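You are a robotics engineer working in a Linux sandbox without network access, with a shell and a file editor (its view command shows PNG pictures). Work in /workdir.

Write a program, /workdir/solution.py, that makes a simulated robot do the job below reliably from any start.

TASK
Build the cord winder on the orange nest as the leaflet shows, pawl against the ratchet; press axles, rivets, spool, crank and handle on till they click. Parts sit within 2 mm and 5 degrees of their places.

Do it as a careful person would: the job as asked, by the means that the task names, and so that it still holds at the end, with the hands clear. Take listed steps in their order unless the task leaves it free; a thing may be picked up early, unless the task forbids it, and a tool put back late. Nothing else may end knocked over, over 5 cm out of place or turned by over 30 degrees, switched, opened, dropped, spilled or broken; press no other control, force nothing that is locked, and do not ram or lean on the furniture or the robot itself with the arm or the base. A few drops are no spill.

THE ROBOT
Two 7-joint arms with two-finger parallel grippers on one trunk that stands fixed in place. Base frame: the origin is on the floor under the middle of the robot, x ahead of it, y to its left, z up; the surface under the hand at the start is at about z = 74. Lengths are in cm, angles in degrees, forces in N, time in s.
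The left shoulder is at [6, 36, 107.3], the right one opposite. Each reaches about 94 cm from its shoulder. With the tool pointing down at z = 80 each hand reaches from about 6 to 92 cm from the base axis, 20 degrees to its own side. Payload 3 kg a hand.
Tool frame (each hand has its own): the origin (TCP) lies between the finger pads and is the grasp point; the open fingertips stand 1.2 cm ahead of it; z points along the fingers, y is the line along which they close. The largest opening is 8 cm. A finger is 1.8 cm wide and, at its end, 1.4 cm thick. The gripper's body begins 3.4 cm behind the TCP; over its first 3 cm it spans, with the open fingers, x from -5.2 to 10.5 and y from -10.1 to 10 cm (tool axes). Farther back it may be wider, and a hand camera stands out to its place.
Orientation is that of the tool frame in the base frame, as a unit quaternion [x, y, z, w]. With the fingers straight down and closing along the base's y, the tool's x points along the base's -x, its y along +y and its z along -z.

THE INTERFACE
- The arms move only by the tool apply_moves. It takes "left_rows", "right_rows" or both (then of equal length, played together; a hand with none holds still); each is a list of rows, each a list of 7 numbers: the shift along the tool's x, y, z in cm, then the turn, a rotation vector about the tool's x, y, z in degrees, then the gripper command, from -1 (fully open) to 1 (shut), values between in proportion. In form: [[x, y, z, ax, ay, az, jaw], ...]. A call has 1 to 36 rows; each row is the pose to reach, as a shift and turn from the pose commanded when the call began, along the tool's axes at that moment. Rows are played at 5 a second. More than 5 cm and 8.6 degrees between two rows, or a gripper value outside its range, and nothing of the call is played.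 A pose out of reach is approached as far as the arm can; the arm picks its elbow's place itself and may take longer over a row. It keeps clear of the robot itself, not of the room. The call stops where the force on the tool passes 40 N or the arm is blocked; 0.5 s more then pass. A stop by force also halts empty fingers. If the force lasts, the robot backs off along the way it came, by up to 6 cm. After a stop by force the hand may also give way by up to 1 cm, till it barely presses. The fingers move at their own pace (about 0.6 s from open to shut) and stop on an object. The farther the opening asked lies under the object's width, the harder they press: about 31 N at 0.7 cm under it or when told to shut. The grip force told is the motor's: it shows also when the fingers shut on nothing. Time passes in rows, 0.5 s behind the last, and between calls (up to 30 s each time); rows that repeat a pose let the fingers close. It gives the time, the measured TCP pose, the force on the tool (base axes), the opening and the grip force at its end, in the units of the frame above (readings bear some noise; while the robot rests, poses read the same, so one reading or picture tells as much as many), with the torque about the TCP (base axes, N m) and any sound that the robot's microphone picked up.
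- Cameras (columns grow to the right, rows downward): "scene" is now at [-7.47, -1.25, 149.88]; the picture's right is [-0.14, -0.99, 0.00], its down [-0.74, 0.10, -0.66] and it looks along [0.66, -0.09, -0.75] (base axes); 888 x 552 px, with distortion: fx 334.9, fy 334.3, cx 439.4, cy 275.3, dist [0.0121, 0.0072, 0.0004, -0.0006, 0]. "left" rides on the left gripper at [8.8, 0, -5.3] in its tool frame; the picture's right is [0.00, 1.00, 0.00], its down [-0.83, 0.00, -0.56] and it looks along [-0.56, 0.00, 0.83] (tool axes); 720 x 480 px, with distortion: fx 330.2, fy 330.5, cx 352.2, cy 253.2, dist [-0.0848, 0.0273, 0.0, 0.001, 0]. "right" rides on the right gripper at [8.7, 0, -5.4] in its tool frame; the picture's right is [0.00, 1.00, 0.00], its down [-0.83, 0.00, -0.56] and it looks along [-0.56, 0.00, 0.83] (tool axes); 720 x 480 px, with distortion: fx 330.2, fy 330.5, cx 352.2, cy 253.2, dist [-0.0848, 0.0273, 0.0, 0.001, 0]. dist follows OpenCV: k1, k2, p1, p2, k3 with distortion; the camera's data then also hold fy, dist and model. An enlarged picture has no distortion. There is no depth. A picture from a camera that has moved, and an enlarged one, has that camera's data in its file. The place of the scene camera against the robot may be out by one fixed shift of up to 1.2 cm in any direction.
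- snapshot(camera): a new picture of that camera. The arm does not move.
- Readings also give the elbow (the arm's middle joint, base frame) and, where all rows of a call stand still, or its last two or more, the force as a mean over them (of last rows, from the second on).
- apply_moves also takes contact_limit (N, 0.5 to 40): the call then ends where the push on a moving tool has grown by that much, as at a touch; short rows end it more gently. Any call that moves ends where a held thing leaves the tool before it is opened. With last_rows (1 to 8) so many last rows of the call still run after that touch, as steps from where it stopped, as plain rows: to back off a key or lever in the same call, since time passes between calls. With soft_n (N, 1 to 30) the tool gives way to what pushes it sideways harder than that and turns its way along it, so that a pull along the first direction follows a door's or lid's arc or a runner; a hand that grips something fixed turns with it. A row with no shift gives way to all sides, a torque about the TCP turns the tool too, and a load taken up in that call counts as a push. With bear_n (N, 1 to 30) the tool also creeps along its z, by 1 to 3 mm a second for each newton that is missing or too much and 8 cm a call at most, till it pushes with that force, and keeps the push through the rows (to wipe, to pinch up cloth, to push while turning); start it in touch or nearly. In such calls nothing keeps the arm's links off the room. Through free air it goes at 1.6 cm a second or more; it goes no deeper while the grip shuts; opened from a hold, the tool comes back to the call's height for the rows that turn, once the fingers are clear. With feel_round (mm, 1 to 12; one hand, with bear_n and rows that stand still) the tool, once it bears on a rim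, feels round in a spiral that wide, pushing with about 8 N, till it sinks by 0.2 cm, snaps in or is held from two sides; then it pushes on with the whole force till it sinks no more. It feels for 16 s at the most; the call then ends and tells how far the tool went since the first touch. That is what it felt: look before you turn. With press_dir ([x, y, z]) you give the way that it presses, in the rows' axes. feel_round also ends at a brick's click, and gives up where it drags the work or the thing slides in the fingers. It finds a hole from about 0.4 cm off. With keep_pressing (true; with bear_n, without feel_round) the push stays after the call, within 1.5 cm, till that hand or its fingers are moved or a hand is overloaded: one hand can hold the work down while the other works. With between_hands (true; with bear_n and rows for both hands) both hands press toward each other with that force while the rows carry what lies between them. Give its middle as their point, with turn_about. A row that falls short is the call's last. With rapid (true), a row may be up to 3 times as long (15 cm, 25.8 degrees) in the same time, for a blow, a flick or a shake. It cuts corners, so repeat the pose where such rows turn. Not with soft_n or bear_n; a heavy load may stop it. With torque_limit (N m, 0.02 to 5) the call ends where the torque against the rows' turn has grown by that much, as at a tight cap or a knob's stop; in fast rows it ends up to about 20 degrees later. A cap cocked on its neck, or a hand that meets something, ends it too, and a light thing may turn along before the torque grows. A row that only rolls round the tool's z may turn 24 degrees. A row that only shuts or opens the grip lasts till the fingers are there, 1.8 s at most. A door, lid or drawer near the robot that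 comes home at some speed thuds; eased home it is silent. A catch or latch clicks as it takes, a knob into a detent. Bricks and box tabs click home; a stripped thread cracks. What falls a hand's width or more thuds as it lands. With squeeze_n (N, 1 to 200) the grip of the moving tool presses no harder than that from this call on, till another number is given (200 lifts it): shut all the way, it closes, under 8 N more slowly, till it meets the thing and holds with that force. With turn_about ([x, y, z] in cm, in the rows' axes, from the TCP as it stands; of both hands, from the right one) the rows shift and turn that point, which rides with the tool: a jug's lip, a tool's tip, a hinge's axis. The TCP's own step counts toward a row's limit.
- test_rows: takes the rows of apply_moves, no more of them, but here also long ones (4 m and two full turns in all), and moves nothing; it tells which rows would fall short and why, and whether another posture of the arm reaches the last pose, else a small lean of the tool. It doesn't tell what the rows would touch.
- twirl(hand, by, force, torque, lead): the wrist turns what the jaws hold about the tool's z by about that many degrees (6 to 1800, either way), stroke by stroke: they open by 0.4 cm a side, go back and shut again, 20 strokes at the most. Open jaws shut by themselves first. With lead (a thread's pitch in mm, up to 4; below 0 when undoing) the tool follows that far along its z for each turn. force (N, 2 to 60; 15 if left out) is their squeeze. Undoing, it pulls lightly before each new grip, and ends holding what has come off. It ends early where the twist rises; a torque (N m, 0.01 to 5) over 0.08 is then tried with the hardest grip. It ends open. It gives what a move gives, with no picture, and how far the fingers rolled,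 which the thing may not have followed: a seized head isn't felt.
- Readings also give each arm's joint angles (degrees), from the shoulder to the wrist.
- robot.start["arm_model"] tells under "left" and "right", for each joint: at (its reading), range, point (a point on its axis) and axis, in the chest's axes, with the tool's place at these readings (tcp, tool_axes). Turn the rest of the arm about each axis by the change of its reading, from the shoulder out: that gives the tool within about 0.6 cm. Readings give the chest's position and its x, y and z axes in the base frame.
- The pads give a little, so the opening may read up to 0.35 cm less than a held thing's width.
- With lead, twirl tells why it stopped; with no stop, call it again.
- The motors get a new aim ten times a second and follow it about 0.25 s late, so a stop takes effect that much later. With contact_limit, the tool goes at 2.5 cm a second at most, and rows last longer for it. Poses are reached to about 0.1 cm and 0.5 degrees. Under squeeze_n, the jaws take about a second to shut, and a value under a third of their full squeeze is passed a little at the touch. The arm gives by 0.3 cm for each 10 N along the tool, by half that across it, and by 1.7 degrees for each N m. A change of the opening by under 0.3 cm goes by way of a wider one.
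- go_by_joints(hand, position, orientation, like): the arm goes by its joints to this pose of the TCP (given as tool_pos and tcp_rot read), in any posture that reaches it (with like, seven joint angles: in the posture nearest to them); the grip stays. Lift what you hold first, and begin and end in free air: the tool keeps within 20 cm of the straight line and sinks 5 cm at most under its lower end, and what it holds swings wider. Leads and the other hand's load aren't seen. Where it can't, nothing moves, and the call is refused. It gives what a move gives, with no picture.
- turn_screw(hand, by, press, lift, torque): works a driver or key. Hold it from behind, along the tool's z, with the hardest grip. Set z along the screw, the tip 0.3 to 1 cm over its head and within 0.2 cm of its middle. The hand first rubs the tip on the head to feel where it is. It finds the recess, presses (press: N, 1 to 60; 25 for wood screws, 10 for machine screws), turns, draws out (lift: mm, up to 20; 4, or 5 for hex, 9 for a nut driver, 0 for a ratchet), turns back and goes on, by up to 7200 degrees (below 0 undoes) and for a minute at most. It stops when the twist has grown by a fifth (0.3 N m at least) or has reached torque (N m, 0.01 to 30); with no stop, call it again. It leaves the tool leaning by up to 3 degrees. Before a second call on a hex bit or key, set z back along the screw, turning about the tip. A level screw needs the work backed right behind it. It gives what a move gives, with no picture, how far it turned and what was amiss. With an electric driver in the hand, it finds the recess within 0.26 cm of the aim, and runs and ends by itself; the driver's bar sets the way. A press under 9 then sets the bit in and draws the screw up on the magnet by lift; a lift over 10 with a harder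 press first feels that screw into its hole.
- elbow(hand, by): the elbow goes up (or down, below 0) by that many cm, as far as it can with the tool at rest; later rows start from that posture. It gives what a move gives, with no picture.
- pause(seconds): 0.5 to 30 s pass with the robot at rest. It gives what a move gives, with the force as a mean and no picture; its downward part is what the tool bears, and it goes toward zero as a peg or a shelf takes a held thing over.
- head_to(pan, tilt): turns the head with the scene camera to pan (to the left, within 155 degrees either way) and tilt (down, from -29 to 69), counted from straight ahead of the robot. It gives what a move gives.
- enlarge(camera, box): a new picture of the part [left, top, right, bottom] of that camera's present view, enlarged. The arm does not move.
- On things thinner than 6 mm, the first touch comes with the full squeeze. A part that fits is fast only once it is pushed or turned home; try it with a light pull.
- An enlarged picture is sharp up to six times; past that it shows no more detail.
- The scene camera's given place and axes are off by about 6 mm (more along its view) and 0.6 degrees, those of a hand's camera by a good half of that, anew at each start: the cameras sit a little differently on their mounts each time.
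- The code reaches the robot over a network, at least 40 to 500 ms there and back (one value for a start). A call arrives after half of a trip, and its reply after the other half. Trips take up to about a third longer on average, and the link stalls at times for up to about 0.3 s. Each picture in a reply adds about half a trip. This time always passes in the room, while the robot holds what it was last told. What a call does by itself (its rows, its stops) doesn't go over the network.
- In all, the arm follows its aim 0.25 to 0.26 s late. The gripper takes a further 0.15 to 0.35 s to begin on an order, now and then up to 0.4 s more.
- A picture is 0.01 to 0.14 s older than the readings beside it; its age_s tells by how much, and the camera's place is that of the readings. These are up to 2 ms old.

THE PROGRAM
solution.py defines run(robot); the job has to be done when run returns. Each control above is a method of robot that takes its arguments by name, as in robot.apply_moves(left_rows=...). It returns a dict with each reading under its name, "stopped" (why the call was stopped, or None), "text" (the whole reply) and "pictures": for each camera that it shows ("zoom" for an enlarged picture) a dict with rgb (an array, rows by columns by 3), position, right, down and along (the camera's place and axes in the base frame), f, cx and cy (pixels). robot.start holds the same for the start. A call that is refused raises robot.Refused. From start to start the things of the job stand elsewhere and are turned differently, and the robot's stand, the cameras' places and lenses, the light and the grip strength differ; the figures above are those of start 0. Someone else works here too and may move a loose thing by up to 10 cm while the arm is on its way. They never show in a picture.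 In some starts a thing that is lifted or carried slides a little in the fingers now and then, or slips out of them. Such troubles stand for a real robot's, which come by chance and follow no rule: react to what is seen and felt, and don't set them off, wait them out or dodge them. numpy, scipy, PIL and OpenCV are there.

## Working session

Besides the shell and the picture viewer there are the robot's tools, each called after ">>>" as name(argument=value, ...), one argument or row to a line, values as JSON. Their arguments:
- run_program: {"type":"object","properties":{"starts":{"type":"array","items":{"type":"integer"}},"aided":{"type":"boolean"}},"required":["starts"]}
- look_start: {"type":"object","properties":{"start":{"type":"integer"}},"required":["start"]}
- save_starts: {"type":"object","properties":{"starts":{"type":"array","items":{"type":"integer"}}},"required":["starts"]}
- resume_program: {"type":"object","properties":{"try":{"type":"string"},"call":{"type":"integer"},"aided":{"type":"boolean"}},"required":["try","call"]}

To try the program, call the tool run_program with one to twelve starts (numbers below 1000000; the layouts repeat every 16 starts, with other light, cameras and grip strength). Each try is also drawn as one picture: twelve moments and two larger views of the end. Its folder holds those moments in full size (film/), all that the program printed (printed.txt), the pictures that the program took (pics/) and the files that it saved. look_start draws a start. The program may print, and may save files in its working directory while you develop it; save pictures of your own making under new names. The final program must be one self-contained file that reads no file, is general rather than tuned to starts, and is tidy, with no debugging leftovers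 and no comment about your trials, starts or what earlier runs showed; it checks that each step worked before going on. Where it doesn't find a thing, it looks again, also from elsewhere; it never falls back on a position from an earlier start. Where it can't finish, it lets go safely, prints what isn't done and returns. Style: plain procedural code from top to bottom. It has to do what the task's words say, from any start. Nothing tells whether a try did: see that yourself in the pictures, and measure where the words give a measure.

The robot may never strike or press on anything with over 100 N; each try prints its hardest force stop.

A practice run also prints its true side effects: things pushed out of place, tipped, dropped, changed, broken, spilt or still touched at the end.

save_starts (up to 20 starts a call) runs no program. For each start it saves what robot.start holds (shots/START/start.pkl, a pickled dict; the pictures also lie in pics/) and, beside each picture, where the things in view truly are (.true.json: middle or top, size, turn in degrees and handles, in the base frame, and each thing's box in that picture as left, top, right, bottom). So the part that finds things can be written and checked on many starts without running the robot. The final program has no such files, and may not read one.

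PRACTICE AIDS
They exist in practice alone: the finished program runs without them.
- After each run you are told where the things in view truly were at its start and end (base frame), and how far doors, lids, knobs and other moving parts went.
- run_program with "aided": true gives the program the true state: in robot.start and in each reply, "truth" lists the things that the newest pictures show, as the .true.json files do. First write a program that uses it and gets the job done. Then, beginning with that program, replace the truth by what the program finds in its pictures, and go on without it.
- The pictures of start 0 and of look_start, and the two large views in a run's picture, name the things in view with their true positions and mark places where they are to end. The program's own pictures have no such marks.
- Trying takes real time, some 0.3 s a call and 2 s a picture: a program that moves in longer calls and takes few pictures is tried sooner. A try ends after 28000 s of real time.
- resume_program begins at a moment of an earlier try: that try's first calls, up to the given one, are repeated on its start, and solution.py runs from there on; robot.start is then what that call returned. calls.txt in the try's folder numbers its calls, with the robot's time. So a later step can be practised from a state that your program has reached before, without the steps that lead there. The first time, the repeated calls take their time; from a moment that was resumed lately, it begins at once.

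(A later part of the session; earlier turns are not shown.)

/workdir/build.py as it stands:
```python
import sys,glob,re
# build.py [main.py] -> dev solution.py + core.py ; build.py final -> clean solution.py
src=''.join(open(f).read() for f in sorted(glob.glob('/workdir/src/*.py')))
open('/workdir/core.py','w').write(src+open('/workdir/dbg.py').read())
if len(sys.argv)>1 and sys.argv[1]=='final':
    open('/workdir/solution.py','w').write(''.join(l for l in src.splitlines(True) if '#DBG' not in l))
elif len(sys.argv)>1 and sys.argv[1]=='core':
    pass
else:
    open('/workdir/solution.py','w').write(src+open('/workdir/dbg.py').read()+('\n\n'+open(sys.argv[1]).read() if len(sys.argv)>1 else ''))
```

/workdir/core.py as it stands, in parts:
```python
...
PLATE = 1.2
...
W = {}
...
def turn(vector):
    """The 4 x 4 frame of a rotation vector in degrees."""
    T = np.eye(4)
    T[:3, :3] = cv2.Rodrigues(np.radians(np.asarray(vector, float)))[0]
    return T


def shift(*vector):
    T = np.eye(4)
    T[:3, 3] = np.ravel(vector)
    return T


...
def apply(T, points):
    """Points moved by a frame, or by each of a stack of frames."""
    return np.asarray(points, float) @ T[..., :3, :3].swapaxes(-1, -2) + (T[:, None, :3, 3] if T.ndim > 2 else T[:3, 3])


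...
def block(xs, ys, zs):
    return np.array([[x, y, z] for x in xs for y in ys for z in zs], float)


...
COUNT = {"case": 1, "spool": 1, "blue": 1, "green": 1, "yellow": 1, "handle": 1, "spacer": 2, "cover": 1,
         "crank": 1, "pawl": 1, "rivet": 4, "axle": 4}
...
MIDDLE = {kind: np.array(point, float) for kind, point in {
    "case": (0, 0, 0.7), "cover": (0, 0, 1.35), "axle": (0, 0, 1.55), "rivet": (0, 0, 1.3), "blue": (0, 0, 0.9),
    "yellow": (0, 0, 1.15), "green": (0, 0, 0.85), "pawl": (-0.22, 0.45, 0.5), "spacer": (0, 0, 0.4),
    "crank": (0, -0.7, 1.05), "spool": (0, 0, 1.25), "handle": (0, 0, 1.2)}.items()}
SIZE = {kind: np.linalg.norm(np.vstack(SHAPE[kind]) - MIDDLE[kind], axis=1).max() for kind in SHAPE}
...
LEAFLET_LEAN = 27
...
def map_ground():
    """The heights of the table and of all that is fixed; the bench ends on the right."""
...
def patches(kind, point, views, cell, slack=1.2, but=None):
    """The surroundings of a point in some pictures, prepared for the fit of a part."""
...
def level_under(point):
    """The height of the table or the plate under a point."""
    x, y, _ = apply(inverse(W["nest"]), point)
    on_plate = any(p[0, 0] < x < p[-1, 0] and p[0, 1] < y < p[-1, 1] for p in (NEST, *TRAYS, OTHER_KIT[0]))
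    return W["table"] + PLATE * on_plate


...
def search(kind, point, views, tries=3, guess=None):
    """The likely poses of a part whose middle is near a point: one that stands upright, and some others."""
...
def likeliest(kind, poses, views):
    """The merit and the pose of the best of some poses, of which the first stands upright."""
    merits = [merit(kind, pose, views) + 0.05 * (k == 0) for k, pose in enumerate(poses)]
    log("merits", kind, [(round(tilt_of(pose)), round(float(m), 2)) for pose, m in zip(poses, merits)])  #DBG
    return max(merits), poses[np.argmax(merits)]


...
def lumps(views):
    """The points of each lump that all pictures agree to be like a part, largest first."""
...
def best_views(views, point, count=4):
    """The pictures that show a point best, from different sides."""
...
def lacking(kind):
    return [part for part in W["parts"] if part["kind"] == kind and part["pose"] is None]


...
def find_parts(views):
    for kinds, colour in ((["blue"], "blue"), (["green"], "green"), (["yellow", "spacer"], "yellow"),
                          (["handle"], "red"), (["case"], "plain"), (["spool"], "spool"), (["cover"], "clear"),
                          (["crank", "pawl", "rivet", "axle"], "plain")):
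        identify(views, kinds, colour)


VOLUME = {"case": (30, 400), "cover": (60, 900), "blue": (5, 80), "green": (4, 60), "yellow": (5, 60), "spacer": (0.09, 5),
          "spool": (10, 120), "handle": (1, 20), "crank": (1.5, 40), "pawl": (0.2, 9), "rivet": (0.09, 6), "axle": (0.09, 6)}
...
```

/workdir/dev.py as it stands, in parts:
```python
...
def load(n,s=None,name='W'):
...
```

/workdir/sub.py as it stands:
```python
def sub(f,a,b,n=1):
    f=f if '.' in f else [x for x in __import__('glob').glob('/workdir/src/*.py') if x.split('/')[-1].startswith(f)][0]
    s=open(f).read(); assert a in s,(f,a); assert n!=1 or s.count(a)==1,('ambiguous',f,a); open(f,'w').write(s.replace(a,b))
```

View /workdir/pics/a.png

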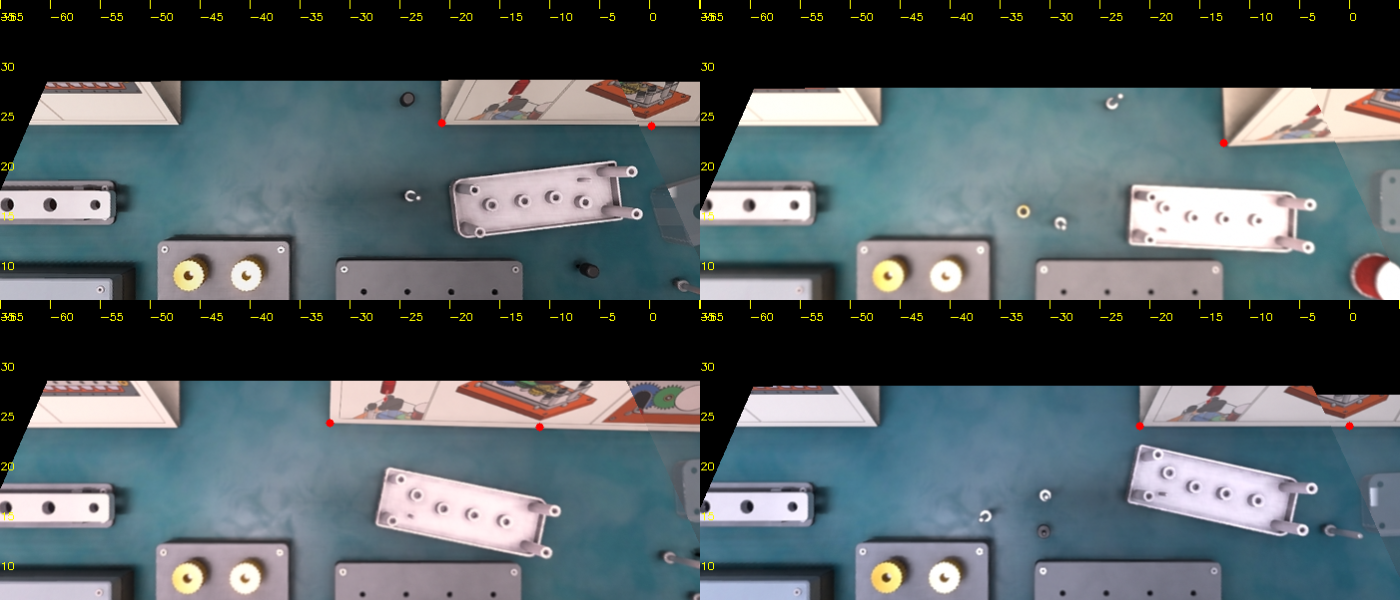

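```bash
cd /workdir && cp -r src src_bak8 && python3 - <<'E'
from sub import sub
# leaflets
sub('33','''    """The heights of the table and of all that is fixed; the bench ends on the right."""''','''    """The heights of the table and of all that is fixed, with both leaflets; the bench ends on the right and behind."""''')
sub('33','''    normal, foot = W["board"][:3, 1], W["board"][:3, 3]
    slope = foot[2] - ((x - foot[0] + 0.5) * normal[0] + (y - foot[1]) * normal[1]) / normal[2]
    W["ground"] = np.float32(np.where(y < nest[1, 3] - 57, 200, np.maximum(ground, np.minimum(slope, W["table"] + 32))))
''','''    for board in (W["board"], nest @ OTHER_LEAFLET):
        along, normal, _, foot = board[:3].T
        slope = foot[2] - ((x - foot[0] + 0.5) * normal[0] + (y - foot[1]) * normal[1]) / normal[2]
        within = abs((x - foot[0]) * along[0] + (y - foot[1]) * along[1]) < 21.6
        ground = np.maximum(ground, np.minimum(slope, W["table"] + 32) * within)
    W["ground"] = np.float32(np.where((y < nest[1, 3] - 57) | (x > nest[0, 3] + 42), 200, ground))
''')
sub('15','LEAFLET_LEAN = 27\n','LEAFLET_LEAN = 27\nOTHER_LEAFLET = shift(-67.5, 24, -PLATE) @ turn([-LEAFLET_LEAN, 0, 0])\n')
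sub('15','block((-70, -37.6), (-5, 12), (0, 2.6))]','block((-70, -37.6), (-5, 12), (0, 2.6)),\n             block((-70, -53), (12, 20), (-PLATE, 2.6))]')
# halves
sub('40','''    wanted, places = [part for kind in kinds for part in lacking(kind)], []
    for points in lumps(views)[:sum(COUNT[kind] for kind in kinds) + 7]:
        point, volume = points.mean(0), len(points) * 0.016
        own, offers = best_views(views, point), {}
        for kind in kinds:
            least, most = VOLUME[kind]
            if least < volume < most and len(own) > 1:
                point[2] = level_under(point) + MIDDLE[kind][2] if kind in ("case", "cover") else points[:, 2].mean()
                near = patches(kind, point, own, 0.05 + 0.005 * SIZE[kind])
                offers[kind] = likeliest(kind, search(kind, point, near), near)
        if offers:
            kind = max(offers, key=lambda name: offers[name][0])
            places.append((offers[kind][0], apply(offers[kind][1], MIDDLE[kind]), offers))
    places.sort(key=lambda place: -place[0])
    places = [offers for k, (_, middle, offers) in enumerate(places)
              if all(np.linalg.norm(middle - other) > 1 for _, other, _ in places[:k])]
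''','''    wanted, found = [part for kind in kinds for part in lacking(kind)], lumps(views)[:sum(COUNT[kind] for kind in kinds) + 7]
    places = [readings(points, kinds, views) for points in found]
    if sum(place[0] > 0.8 for place in places) < len(wanted):
        places += [readings(half, kinds, views) for points, place in zip(found, places) if place[0] < 0.8 for half in halves(points)]
    places = sorted([place for place in places if place[0] > 0], key=lambda place: -place[0])
    places = [offers for k, (_, middle, offers) in enumerate(places)
              if all(np.linalg.norm(middle - other) > 1 for _, other, _ in places[:k])]
''')
sub('40','''def identify(views, kinds, colour):''','''def halves(points):
    """The two ends of a lump that may be two parts in touch."""
    along = (points - points.mean(0))[:, :2]
    along = along @ np.linalg.eigh(along.T @ along)[1][:, 1]
    return [half for half in (points[along < 0], points[along > 0]) if len(half) > 10]


def readings(points, kinds, views):
    """The best merit and middle of a lump, and its merit and pose as a part of each kind that it may be."""
    point, volume = points.mean(0), len(points) * 0.016
    own, offers = best_views(views, point), {}
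    for kind in kinds:
        least, most = VOLUME[kind]
        if least < volume < most and len(own) > 1:
            point[2] = level_under(point) + MIDDLE[kind][2] if kind in ("case", "cover") else points[:, 2].mean()
            near = patches(kind, point, own, 0.05 + 0.005 * SIZE[kind])
            offers[kind] = likeliest(kind, search(kind, point, near), near)
    if not offers:
        return 0, point, offers
    kind = max(offers, key=lambda name: offers[name][0])
    return offers[kind][0], apply(offers[kind][1], MIDDLE[kind]), offers


def identify(views, kinds, colour):''')
sub('60','step=0.3, contact_limit=5)','step=0.3, contact_limit=8)')
E
python3 build.py core; cat > t.py <<'E'
from dev import *
V=load(26,18,'crash'); map_ground()
core.log=lambda *a:None
views=V[47:63]
for p in W['parts']: p['pose']=None
t=time.time(); find_parts(views); print(time.time()-t)
print([(p['kind'],round(p.get('score',0),2),None if p['pose'] is None else p['pose'][:2,3].round(1)) for p in W['parts'] if p['kind'] in('case','cover')])
E
timeout 300 python3 t.py; cat ev_survey.py
```

```text
42.495309829711914
[('case', np.float64(1.01), array([79.7,  5.7])), ('cover', np.float64(0.91), array([ 82.8, -11.1]))]
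from dev import *
import sys
NAME={'white gear case':'case','clear gear cover':'cover','blue drive gear':'blue','green idler gear':'green','yellow ratchet gear':'yellow','long black pawl':'pawl','brass spacer':'spacer','steel axle':'axle','black push rivet':'rivet'}
quiet=len(sys.argv)>2
if quiet: core.log=lambda *a:None
for s in map(int,sys.argv[1:]):
    V=survey_data(s); t=time.time(); W['table']=W['nest'][2,3]-PLATE
    W['parts']=[{'kind':k,'pose':None} for k in COUNT for _ in range(COUNT[k])]
    set_white(V); find_leaflet(V); map_ground(); find_parts(V)
    out=[]
    for th in truth(s):
        k=NAME.get(th['name'])
        if not k: continue
        def c(p):
            P=np.vstack(SHAPE[k]); return apply(p['pose'],(P.min(0)+P.max(0))/2)
        ps=[p for p in W['parts'] if p['kind']==k and p['pose'] is not None]
        if not ps: out.append(f'{k} MISSING'); continue
        p=min(ps,key=lambda p:np.linalg.norm(c(p)-th['centre'])); e=np.linalg.norm(c(p)-th['centre'])
        dt=tilt_of(p['pose'])-th['tilt']
        if k=='spacer': dt=min(tilt_of(p['pose']),180-tilt_of(p['pose']))-min(th['tilt'],180-th['tilt'])
        dy=0 if k in ROUND else wrap(heading(p['pose'])-th['yaw'])
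        if e>0.3 or abs(dt)>12 or abs(dy)>8 or p['score']<0.6: out.append(f"{k}@{th['centre'][:2]} e{e:.1f} tilt{th['tilt']}{dt:+.0f} yaw{dy:+.0f} s{p['score']:.2f}")
    for p in W['parts']:
        if p['kind'] in('crank','spool','handle'): out.append(p['kind'][:2]+(' MISSING' if p['pose'] is None else f" {tilt_of(p['pose']):.0f} {p['score']:.2f}"))
    print(s,f'{time.time()-t:.0f}s','; '.join(out),flush=True)
    pickle.dump({k:v for k,v in W.items() if k!='robot'},open(f'pics/W{s}.pkl','wb'))
```

```bash
cd /workdir && ls && wc -l src/*
```

```text
__pycache__
build.py
cal_test.py
cal_test2.py
cal_test3.py
core.py
dbg.py
dev.py
ev_close.py
ev_hand.py
ev_survey.py
lg.sh
lib0.py
m.py
m_survey.py
mock.py
mont.py
pics
runmock.sh
runs
shots
show_truth.py
solution.py
src
src_bak6
src_bak8
start0
sub.py
t.py
t2.py
   382 src/10_base.py
   140 src/15_shapes.py
   103 src/20_calib.py
   160 src/30_see.py
    93 src/33_room.py
   193 src/35_fit.py
   154 src/37_inspect.py
   116 src/40_survey.py
   284 src/50_grips.py
   246 src/60_handling.py
   308 src/70_assembly.py
  2179 total
```

```bash
cd /workdir && cat src/10_base.py src/15_shapes.py
```

```text
"""Builds the cord winder on the orange nest in the order of the leaflet."""
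from functools import cache
from itertools import product

import cv2
import numpy as np
from scipy import ndimage
from scipy.optimize import least_squares, linear_sum_assignment
from scipy.spatial import ConvexHull, cKDTree
from scipy.spatial.transform import Rotation

SIDE = {"left": 1, "right": -1}
OTHER = {"left": "right", "right": "left"}
PLATE = 1.2
TIP = 1.2
SCREWS = np.array([[x, y, 0.1] for x in (-9.2, 9.2) for y in (-4.0, 4.0)])

W = {}


class Trouble(Exception):
    """A step that did not work."""


# ---------------------------------------------------------------- frames

def unit(v):
    return np.asarray(v, float) / np.linalg.norm(v)


def turn(vector):
    """The 4 x 4 frame of a rotation vector in degrees."""
    T = np.eye(4)
    T[:3, :3] = cv2.Rodrigues(np.radians(np.asarray(vector, float)))[0]
    return T


def shift(*vector):
    T = np.eye(4)
    T[:3, 3] = np.ravel(vector)
    return T


def spin(degrees):
    return turn([0, 0, degrees])


def inverse(T):
    out = np.eye(4)
    out[:3, :3] = T[:3, :3].T
    out[:3, 3] = -T[:3, :3].T @ T[:3, 3]
    return out


def apply(T, points):
    """Points moved by a frame, or by each of a stack of frames."""
    return np.asarray(points, float) @ T[..., :3, :3].swapaxes(-1, -2) + (T[:, None, :3, 3] if T.ndim > 2 else T[:3, 3])


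def rotation_of(T):
    return Rotation.from_matrix(T[:3, :3]).as_rotvec(degrees=True)


def angle_between(a, b):
    return np.degrees(np.arccos(np.clip(unit(a) @ unit(b), -1, 1)))


def swing(a, b):
    """The shortest turn that takes direction a to direction b."""
    axis = np.cross(a, b)
    if np.linalg.norm(axis) < 1e-9:
        axis = np.cross(a, [0.6, 0.8, 0.01])
    return turn(unit(axis) * angle_between(a, b))


def heading(T):
    return np.degrees(np.arctan2(T[1, 0], T[0, 0]))


def wrap(angle, period=360.0):
    return (angle + period / 2) % period - period / 2


def blend(A, B, share):
    """The frame that lies that share of the way from A to B."""
    T = A @ turn(rotation_of(inverse(A) @ B) * share)
    T[:3, 3] = A[:3, 3] + (B[:3, 3] - A[:3, 3]) * share
    return T


UP = np.array([0.0, 0.0, 1.0])
DOWN = turn([0, 180, 0])
LENS = shift(8.67, 0, -5.3) @ turn([0, -34.2, 0]) @ spin(90)


# ---------------------------------------------------------------- moving

def tool_frame(position, yaw=0.0, pitch=0.0):
    """The tool pointing down, pitched away from its camera's side and then turned."""
    return shift(position) @ spin(yaw) @ turn([0, -pitch, 0]) @ DOWN


def tool(hand):
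    """The measured pose of a tool."""
    T = shift(W["reply"][hand + "_tool_pos"])
    T[:3, :3] = Rotation.from_quat(W["reply"][hand + "_tcp_rot"]).as_matrix()
    return T


def arm_frames(hand, joints):
    """The tool's pose at some joint angles, and how each joint moves it."""
    model = W["arm"][hand]
    T, lines = shift(W["chest"]), []
    for angle, at, point, axis in zip(joints, model["at"], model["point"], model["axis"]):
        lines.append((apply(T, point), T[:3, :3] @ axis))
        step = turn(unit(axis) * (angle - at))
        step[:3, 3] = point - step[:3, :3] @ point
        T = T @ step
    end = shift(model["tcp"])
    end[:3, :3] = np.transpose(model["tool_axes"])
    T = T @ end
    points, axes = np.array(lines).transpose(1, 0, 2)
    return T, np.c_[np.radians(np.cross(axes, T[:3, 3] - points)), axes * 0.3].T


def bearings(hand, T):
    """The direction of the wrist from the shoulder and about the wrist's roll, for tool poses."""
    away, R = T[..., :3, 3] - 20.7 * T[..., :3, 2] - W["shoulder"][hand], T @ DOWN
    azimuth = np.degrees(np.arctan2(away[..., 1], away[..., 0]))
    twist = np.degrees(np.arctan2(R[..., 1, 0] - R[..., 0, 1], R[..., 0, 0] + R[..., 1, 1]))
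    return azimuth, -45 + wrap(SIDE[hand] * (twist - azimuth) + 45)


def posture(hand, T, margin=8.0):
    """Joint angles with the elbow up that reach a tool pose, or None."""
    azimuth, roll = bearings(hand, T)
    liked = np.array([-SIDE[hand] * azimuth, 20, 0, 105, 0, 55, roll])
    weights = 1 / np.array([1, 0.1, 2, 0.1, 0.6, 0.1, 0.1])
    joints = liked.copy()
    for count in range(40):
        here, slopes = arm_frames(hand, joints)
        miss = np.r_[T[:3, 3] - here[:3, 3], rotation_of(T @ inverse(here)) * 0.3]
        if count > 5 and np.linalg.norm(miss) < 0.02:
            low, high = np.transpose(W["arm"][hand]["range"])
            joints[6] = -45 + wrap(joints[6] + 45)
            return joints if (joints > low + margin).all() and (joints < high - margin).all() else None
        pull = (liked - joints) * 0.5 * (count < 8)
        solve = (slopes * weights).T @ np.linalg.inv((slopes * weights) @ slopes.T + 1e-4 * np.eye(6))
        step = pull + solve @ (miss - slopes @ pull)
        joints += step * min(1, 25 / np.abs(step).max())
    return None


def reach_left(hand, T):
    """How much reach an arm has left at tool poses, in cm."""
    flange = T[..., :3, 3] - 20.7 * T[..., :3, 2] - W["shoulder"][hand]
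    along = (flange * T[..., :3, 2]).sum(-1)
    return 71.9 - np.hypot(along, np.sqrt((flange ** 2).sum(-1) - along ** 2) - 8.8)


def reachable(hand, T, spare=0.6):
    return reach_left(hand, T) > spare and posture(hand, T) is not None


def held(hand):
    return next((part for part in W["parts"] if part.get("hand") == hand), None)


def width_of(hand):
    return W["reply"][hand + "_grip_width"]


def take_note(reply):
    """Keeps the readings of a reply, counts clicks, and breaks off where a part has left the fingers."""
    W["reply"] = reply
    W["clicks"] += any(sound in reply.get("heard", "") for sound in ("snap", "click"))
    if reply["stopped"]:
        W["aim"] = {hand: tool(hand) for hand in SIDE}
    for hand in SIDE:
        part = held(hand)
        if part and width_of(hand) < 0.15:
            del part["hand"]
            part["pose"] = None
            raise Trouble(f"the {part['kind']} slipped out of the fingers")


def play(hand, poses, jaws=None, **options):
    """Plays tool poses as rows and keeps track of the commanded pose."""
    if jaws is None:
        jaws = [W["opening"][hand]] * len(poses)
    for first in range(0, len(poses), 36):
        rows = []
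        for T, opening in zip(poses[first:first + 36], jaws[first:first + 36]):
            step = inverse(W["aim"][hand]) @ T
            rows.append([float(v) for v in (*step[:3, 3], *rotation_of(step), np.clip(1 - opening / 4, -1, 1))])
        reply = W["robot"].apply_moves(**{hand + "_rows": rows}, **options)
        log("play", hand, len(rows), options, reply[hand + "_tool_pos"], "miss", np.round(reply[hand + "_tool_pos"] - T[:3, 3], 2), "F", reply[hand + "_force"], "w", reply[hand + "_grip_width"], reply["stopped"] or "", extra(reply))  #DBG
        W["aim"][hand], W["opening"][hand] = T, opening
        take_note(reply)
        miss = inverse(T) @ tool(hand)
        if np.linalg.norm(miss[:3, 3]) > 0.9 or np.linalg.norm(rotation_of(miss)) > 1.2 or "bear_n" in options:
            W["aim"][hand] = tool(hand)
        if reply["stopped"]:
            break
    return reply


def line(A, B, step):
    """Poses from A to B in a straight line."""
    count = np.ceil(max(np.linalg.norm(B[:3, 3] - A[:3, 3]) / step, np.linalg.norm(rotation_of(inverse(A) @ B)) / 8, 1))
    return [blend(A, B, share) for share in np.arange(1, count + 1) / count]


def move(hand, *stations, step=4.5, rest=0, **options):
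    """Moves a tool through the given poses in straight lines."""
    poses = [W["aim"][hand]]
    for T in stations:
        poses += line(poses[-1], T, step)
    return play(hand, poses[1:] + [poses[-1]] * rest, **options)


def halfway(hand, start, end):
    """The posture halfway along the straight line between two, and whether the way by the joints strays from it."""
    A, B, middle = (arm_frames(hand, joints)[0] for joints in (start, end, (start + end) / 2))
    between = (A[:3, 3] + B[:3, 3]) / 2
    strays = middle[2, 3] < min(A[2, 3], B[2, 3]) - 1 or np.linalg.norm(middle[:3, 3] - between) > 6
    middle[:3, 3] = between
    return posture(hand, middle, 3), strays


def route(hand, start, end, depth=2):
    """The postures by way of which the tool keeps near the straight line."""
    middle, strays = halfway(hand, start, end)
    if middle is None or not strays or depth == 0:
        return [end]
    return route(hand, start, middle, depth - 1) + route(hand, middle, end, depth - 1)


def joints_of(hand):
    return np.array(W["reply"][hand + "_joint angles"])


def take_posture(hand, joints, T, depth=3):
    """Takes a tool to a pose by the joints, in halves where the robot refuses the whole way."""
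    try:
        reply = W["robot"].go_by_joints(hand=hand, position=T[:3, 3].tolist(), like=joints.tolist(),
                                        orientation=Rotation.from_matrix(T[:3, :3]).as_quat().tolist())
    except W["robot"].Refused as refusal:
        log("REFUSED", hand, np.round(joints_of(hand)), np.round(joints), np.round(T[:3, 3], 1), depth, refusal)  #DBG
        middle = halfway(hand, joints_of(hand), joints)[0]
        if middle is None or depth == 0:
            raise Trouble("the arm finds no way to a pose") from refusal
        take_posture(hand, middle, arm_frames(hand, middle)[0], depth - 1)
        return take_posture(hand, joints, T, depth - 1)
    log("travel", hand, reply[hand + "_tool_pos"], "miss", np.round(reply[hand + "_tool_pos"] - T[:3, 3], 2), np.int32(reply[hand + "_joint angles"]), "w", reply[hand + "_grip_width"], reply["stopped"] or "", extra(reply))  #DBG
    W["aim"][hand] = T
    take_note(reply)
    if reply["stopped"]:
        raise Trouble("the arm was stopped on its way")


def travel(hand, T):
    """Takes a tool through free air by the joints, which also puts the elbow back on top."""
    end = posture(hand, T, 3)
    if end is None:
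        raise Trouble("a pose is out of reach")
    for joints in route(hand, joints_of(hand), end)[:-1]:
        take_posture(hand, joints, arm_frames(hand, joints)[0])
    take_posture(hand, end, T)


def wait(seconds=0.5):
    take_note(W["robot"].pause(seconds=seconds))


def park(hand, by=travel):
    """Takes a hand out of the way, to its own side."""
    home = tool_frame([44, 38 * SIDE[hand], W["table"] + 30])
    if np.linalg.norm(W["aim"][hand][:3, 3] - home[:3, 3]) > 2:
        by(hand, home)


# ---------------------------------------------------------------- cameras

def project(view, points):
    local = apply(inverse(view["T"]), points)
    return local[..., :2] / np.maximum(local[..., 2:], 0.1) * view["f"] + view["centre"]


def rays(view, pixels):
    flat = (np.asarray(pixels, float) - view["centre"]) / view["f"]
    return np.concatenate([flat, np.ones_like(flat[..., :1])], -1) @ view["T"][:3, :3].T


def on_plane(view, pixels, z):
    ray = rays(view, pixels)
    return view["T"][:3, 3] + ray * (z - view["T"][2, 3]) / ray[..., 2:]


def sample(image, pixels, border=cv2.BORDER_REPLICATE):
    """The image at the given pixels, for an array of pixels of any shape."""
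    pixels = np.asarray(pixels, np.float32)
    flat = pixels.reshape(-1, 2)
    padded = np.zeros((len(flat) // 1024 + 1) * 1024 * 2, np.float32)
    padded[:flat.size] = flat.ravel()
    out = cv2.remap(image, padded.reshape(-1, 1024, 2), None, cv2.INTER_LINEAR, borderMode=border)
    return out.reshape(-1, *image.shape[2:])[:len(flat)].reshape(*pixels.shape[:-1], *image.shape[2:])


def in_picture(view, pixels, margin=0):
    height, width = view["rgb"].shape[:2]
    return ((pixels >= margin) & (pixels <= np.array([width - 1, height - 1]) - margin)).all(-1)


def correct(view):
    """Puts the calibration of its camera into a picture's pose."""
    camera = W["camera"][view["camera"]]
    view["T"] = shift(camera["shift"]) @ view["given"] @ camera["error"]
    return view


def shoot(camera, point=None, radius=None):
    """An undistorted picture of the whole view, or of the surroundings of a point."""
    picture = W["camera"][camera]
    height, width = picture["size"]
    box = [0, 0, width, height]
    if point is not None:
        lens = tool(camera) @ W["camera"][camera]["lens"] @ W["camera"][camera]["error"]
        local = apply(inverse(lens), point)
        flat = local[:2] / local[2]
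        middle = flat * (1 + picture["bend"] * (flat @ flat)) * picture["f"] + picture["centre"]
        half = np.clip(radius * picture["f"] * np.linalg.norm(local) / local[2] ** 2, height / 12, height / 2)
        half = half * np.array([width / height, 1])
        middle = np.clip(middle, half, [width, height] - half)
        box = [int(round(v)) for v in (*(middle - half), *(middle + half))]
    zoom = W["robot"].enlarge(camera=camera, box=box)["pictures"]["zoom"]
    given = shift(zoom["position"])
    given[:3, :3] = Rotation.from_matrix(np.c_[zoom["right"], zoom["down"], zoom["along"]]).as_matrix()
    view = {"camera": camera, "given": given, "rgb": zoom["rgb"], "f": zoom["f"],
            "centre": np.array([zoom["cx"], zoom["cy"]])}
    if camera in SIDE:
        view["tcp"] = tool(camera)[:3, 3]
        view["hands"] = [(tool(hand), width_of(hand)) for hand in (camera, OTHER[camera])]
    keep(view)  #DBG
    return correct(view)


def viewpoint(point, distance, yaw, pitch=0.0, off_axis=0.0):
    """The tool pose whose camera sees a point from that distance, so many degrees over the picture's middle."""
    T = tool_frame([0, 0, 0], yaw, pitch)
    seen = distance * np.array([0, -np.sin(np.radians(off_axis)), np.cos(np.radians(off_axis))])
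    return shift(point - apply(T @ LENS, seen)) @ T


def look(hand, T, point=None, radius=None):
    """Takes a picture from a tool pose."""
    travel(hand, T)
    wait()
    return shoot(hand, point, radius)


def top_view(view, frame, half, cell):
    """The picture as it falls on the x-y plane of a frame, rows along y and columns along x."""
    xs, ys = (np.arange(-h, h + cell / 2, cell) for h in half)
    points = np.stack([*np.meshgrid(xs, ys), np.zeros((len(ys), len(xs)))], -1)
    pixels = project(view, apply(frame, points))
    return sample(view["rgb"], pixels), in_picture(view, pixels), points


def begin(robot):
    cv2.setNumThreads(1)
    W.clear()
    W.update(robot=robot, reply=robot.start, table=74.0, parts=[], clicks=0, searches=0)
    W.update(chest=np.array(robot.start["chest position"]), arm=robot.start["arm_model"])
    W["shoulder"] = {hand: W["chest"] + W["arm"][hand]["point"][0] for hand in SIDE}
    W["aim"] = {hand: tool(hand) for hand in SIDE}
    W["opening"] = {hand: 8.0 for hand in SIDE}
    W["camera"] = {name: {"shift": np.zeros(3), "lens": LENS, "error": np.eye(4), "size": picture["rgb"].shape[:2],
                          "f": picture["f"], "centre": [picture["cx"], picture["cy"]], "bend": picture["dist"][0],
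                          "white": np.ones(3)}
                   for name, picture in robot.start["pictures"].items()}
    W["robot"] = Counted(robot)  #DBG


# ---------------------------------------------------------------- shapes, as lists of convex pieces

def lathe(*profile, at=(0, 0), sides=32):
    """A convex round piece from (radius, height) pairs."""
    angles = np.arange(sides) * 2 * np.pi / sides
    return np.vstack([np.c_[at[0] + r * np.cos(angles), at[1] + r * np.sin(angles), np.full(sides, z)]
                      for r, z in profile])


def rod(radius, low, high, at=(0, 0), sides=32):
    return lathe((radius, low), (radius, high), at=at, sides=sides)


def prism(corners, low, high):
    return np.array([[x, y, z] for z in (low, high) for x, y in corners], float)


def block(xs, ys, zs):
    return np.array([[x, y, z] for x in xs for y in ys for z in zs], float)


def teeth(count, phase, tooth):
    return [apply(spin(phase + 360 * k / count), tooth) for k in range(count)]


def cog(pitch_radius, low, high):
    flank = [(-0.2, 0.11), (0, 0.1), (0.13, 0.04)]
    return np.vstack([prism([(pitch_radius + r, side * w) for r, w in flank for side in (-1, 1)], low + 0.1, high - 0.1),
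                      prism([(pitch_radius - 0.2, 0), (pitch_radius + 0.11, 0)], low, high)])


def shell(high):
    """The outline of the case and of its cover."""
    return np.vstack([rod(r, 0, high, (side * (8 - r), end * (2.9 - r)), 16)
                      for side, r in ((-1, 1.1), (1, 0.3)) for end in (-1, 1)])


def skin(pieces, spacing):
    """Points spread over the faces of convex pieces."""
    points = []
    for piece in pieces:
        for a, b, c in piece[ConvexHull(piece).simplices]:
            count = int(np.ceil(max(map(np.linalg.norm, (b - a, c - a, c - b))) / spacing * 1.3))
            i, j = np.tril_indices(count + 1)
            points.append(a + np.outer(i - j, b - a) / count + np.outer(j, c - a) / count)
    points = np.vstack(points)
    return points[np.unique(np.floor(points / spacing * 1.5), axis=0, return_index=True)[1]]


BOSSES = [(-4.4, 0), (-1.23, 0), (1.81, 0), (4.6, -0.8)]
POSTS = [(-7, 1.9), (7, 1.9), (-7, -1.9), (7, -1.9)]
HOLES = [(at, 0.75 - 0.4 * (k % 2)) for k, at in enumerate(BOSSES)] + [(at, 0.27) for at in POSTS]
CRANK_PIN = (0, -2.9)
SHAFT = lathe((0.7, 0.6), (0.7, 3.6), (0.62, 3.7))
SHAPE = {
    "case": [shell(1.0), rod(0.17, 0.2, 1.75, (4.65, 1.15), 8)] + [rod(0.5, 0.2, 3.4, at) for at in POSTS],
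    "cover": [shell(2.7)],
    "axle": [lathe((0.21, 0), (0.3, 0.12), (0.3, 3.27), (0.2, 3.42), sides=16), rod(0.55, 0.7, 0.85)],
    "rivet": [lathe((0.14, 0), (0.22, 0.1), (0.22, 1.0), sides=16), lathe((0.64, 1.0), (0.64, 1.75), (0.48, 1.9))],
    "blue": [lathe((2.2, 0), (2.3, 0.1), (2.3, 0.5), (2.2, 0.6)), SHAFT],
    "yellow": [rod(1.7, 0, 0.6), rod(1.13, 0.6, 1.28), SHAFT],
    "green": [rod(0.98, 0.03, 0.7), lathe((1.9, 0.7), (2.0, 0.8), (2.0, 1.2), (1.9, 1.3))],
    "pawl": [rod(0.65, 0, 1.3), np.vstack([rod(0.46, 0.03, 0.56), rod(0.22, 0.03, 0.56, (-0.93, 2.07), 12)]),
             prism([(-1.43, 1.68), (-1.43, 1.73), (-1.1, 2.0), (-1.0, 1.7)], 0.03, 0.56)],
    "spacer": [rod(0.6, 0, 0.8)],
    "crank": [rod(1.08, 0, 1.58), np.vstack([rod(1.08, 1.12, 1.58), rod(0.64, 1.12, 1.58, CRANK_PIN)]),
              lathe((0.28, 1.58), (0.28, 2.55), (0.17, 2.8), at=CRANK_PIN, sides=16)],
    "spool": [rod(1.0, 0, 0.1), rod(2.2, 0.1, 0.3), rod(2.07, 0.3, 2.2), rod(2.2, 2.2, 2.4)],
    "handle": [lathe((0.9, 0), (0.9, 2.1), (0.8, 2.27), (0.62, 2.39))],
}
TOOTHED = {
    "blue": [rod(2.06, 0, 0.6), SHAFT] + teeth(30, 0, cog(2.25, 0, 0.6)),
    "green": [rod(1.76, 0.7, 1.3), SHAPE["green"][0]] + teeth(26, 0, cog(1.95, 0.7, 1.3)),
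    "yellow": [rod(1.45, 0, 0.6), *SHAPE["yellow"][1:]]
    + teeth(16, -2, prism([(1.8, -0.06), (1.79, 0.0), (1.34, 0.55), (1.4, -0.05)], 0, 0.6)),
}
PITCH = {"blue": 360 / 30, "green": 360 / 26, "yellow": 360 / 16}
COUNT = {"case": 1, "spool": 1, "blue": 1, "green": 1, "yellow": 1, "handle": 1, "spacer": 2, "cover": 1,
         "crank": 1, "pawl": 1, "rivet": 4, "axle": 4}
COLOUR = {"blue": "blue", "green": "green", "yellow": "yellow", "spacer": "yellow", "handle": "red", "spool": "spool",
          "case": "plain", "axle": "steel", "rivet": "plain", "pawl": "plain", "crank": "plain", "cover": "clear"}
MIDDLE = {kind: np.array(point, float) for kind, point in {
    "case": (0, 0, 0.7), "cover": (0, 0, 1.35), "axle": (0, 0, 1.55), "rivet": (0, 0, 1.3), "blue": (0, 0, 0.9),
    "yellow": (0, 0, 1.15), "green": (0, 0, 0.85), "pawl": (-0.22, 0.45, 0.5), "spacer": (0, 0, 0.4),
    "crank": (0, -0.7, 1.05), "spool": (0, 0, 1.25), "handle": (0, 0, 1.2)}.items()}
SIZE = {kind: np.linalg.norm(np.vstack(SHAPE[kind]) - MIDDLE[kind], axis=1).max() for kind in SHAPE}
SKIN = {kind: skin(SHAPE[kind], 0.15 + 0.012 * SIZE[kind]) for kind in SHAPE}
SKIN["case"][(abs(SKIN["case"] - [0, 0, 1]) < [7.5, 2.6, 0.01]).all(1), 2] = 0.2
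SKIN["case"] = np.vstack([SKIN["case"], skin([rod(0.62, 0.2, 1.0, at, 16) for at in BOSSES], 0.2)])
HEIGHT = {kind: np.vstack(SHAPE[kind])[:, 2].max() for kind in SHAPE}
BORE = {"spool": 0.7, "handle": 0.3}
ROUND = set(SHAPE) - {"case", "cover", "pawl", "crank"}
SLIM = ("axle", "rivet", "spacer", "handle")

# The bench's fixture, in the frame of the nest.
NEST = block((-10, 10), (-4.8, 4.8), (-PLATE, 0))
TRAYS = [block(xs, (-6, 11), (-PLATE, 0)) for xs in ((-31.5, -13.5), (13.5, 31.5))]
OTHER_KIT = [block((-70, -36), (-7, 13), (-PLATE, 0)), block((-70, -37.6), (-5, 12), (0, 2.6)),
             block((-70, -53), (12, 20), (-PLATE, 2.6))]
PINS = [lathe((0.4, 0), (0.4, 0.35), (0.1, 0.85), at=at, sides=12)
        for at in ((-8, 3), (-8, -3), (6, 3.35), (6, -3.35), (8.45, 0))] \
    + [rod(0.26, 0, 0.42, (-28.8 + 4.2 * k, 2.5), 12) for k in range(4)] \
    + [rod(0.26, 0, 0.8, at, 12) for at in ((16.8, 6.6), (18.1, -2), (26.6, -2))] \
    + [rod(0.62, 0, 0.7, at, 12) for at in ((22.5, 7.05), (28.2, 7.8))]
MARKS = [rod(0.33, 0, 0.08, at[:2], 12) for at in SCREWS] \
    + [rod(0.33, 0, 0.08, (side * x, y), 12) for side in (-1, 1) for x in (14.3, 30.7) for y in (-5.2, 10.2)] \
    + [rod(0.36, 0, 0, (-28.8 + 4.2 * k, y), 12) for k in range(4) for y in (-3, 8)]
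LEAFLET_LEAN = 27
OTHER_LEAFLET = shift(-67.5, 24, -PLATE) @ turn([-LEAFLET_LEAN, 0, 0])

# The gripper, in the frame of the tool: one finger with its pad at y = 0, and the body.
PAD = np.array([(side * (0.45 + 0.45 * np.cos(a)), TIP - 0.45 + 0.45 * np.sin(a))
                for side in (-1, 1) for a in np.radians([0, 22, 45, 68, 90])] + [(-0.9, -0.9), (0.9, -0.9)])
FINGER = [np.array([(x, y, z) for x, z in PAD for y in (0, 1.42)]), block((-1.05, 1.05), (0.3, 2.1), (-1.7, -0.9)),
          block((-1.05, 1.05), (0.6, 2.7), (-3.4, -1.7))]
BODY = [block((-2.2, 2.2), (-10.1, 10.1), (-6.4, -3.4)), block((-3.3, 3.3), (-10.4, 10.4), (-13, -6.4)),
        block((-5.2, 0), (-1.7, 1.7), (-8, -3.4)), block((5.5, 10.5), (-2.2, 2.2), (-9, -3.4)),
        block((0, 7), (-1.2, 1.2), (-11, -6)), block((-5.5, 5.5), (-8, 8), (-26, -13))]
FINGER_SKIN = np.vstack([[(x, y, z) for x, z in np.vstack([PAD, [(x, z) for x in (-0.9, 0.9) for z in (-0.35, 0.2)],
                                                           [(-0.15, TIP), (0.15, TIP)]]) for y in np.linspace(0, 1.42, 6)],
                         skin(FINGER[1:], 1.1)])
BODY_SKIN = np.vstack(BODY + [skin(BODY[:-1], 2.2), skin(BODY[-1:], 5)])


def fingers(points, opening):
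    return [(points + [0, opening / 2, 0]) * [1, side, 1] for side in (-1, 1)]


def gripper_skin(opening):
    return np.vstack(fingers(FINGER_SKIN, opening) + [BODY_SKIN])


def middle_of(part):
    return apply(part["pose"], MIDDLE[part["kind"]])


def tilt_of(pose):
    return angle_between(pose[:3, 2], UP)
```

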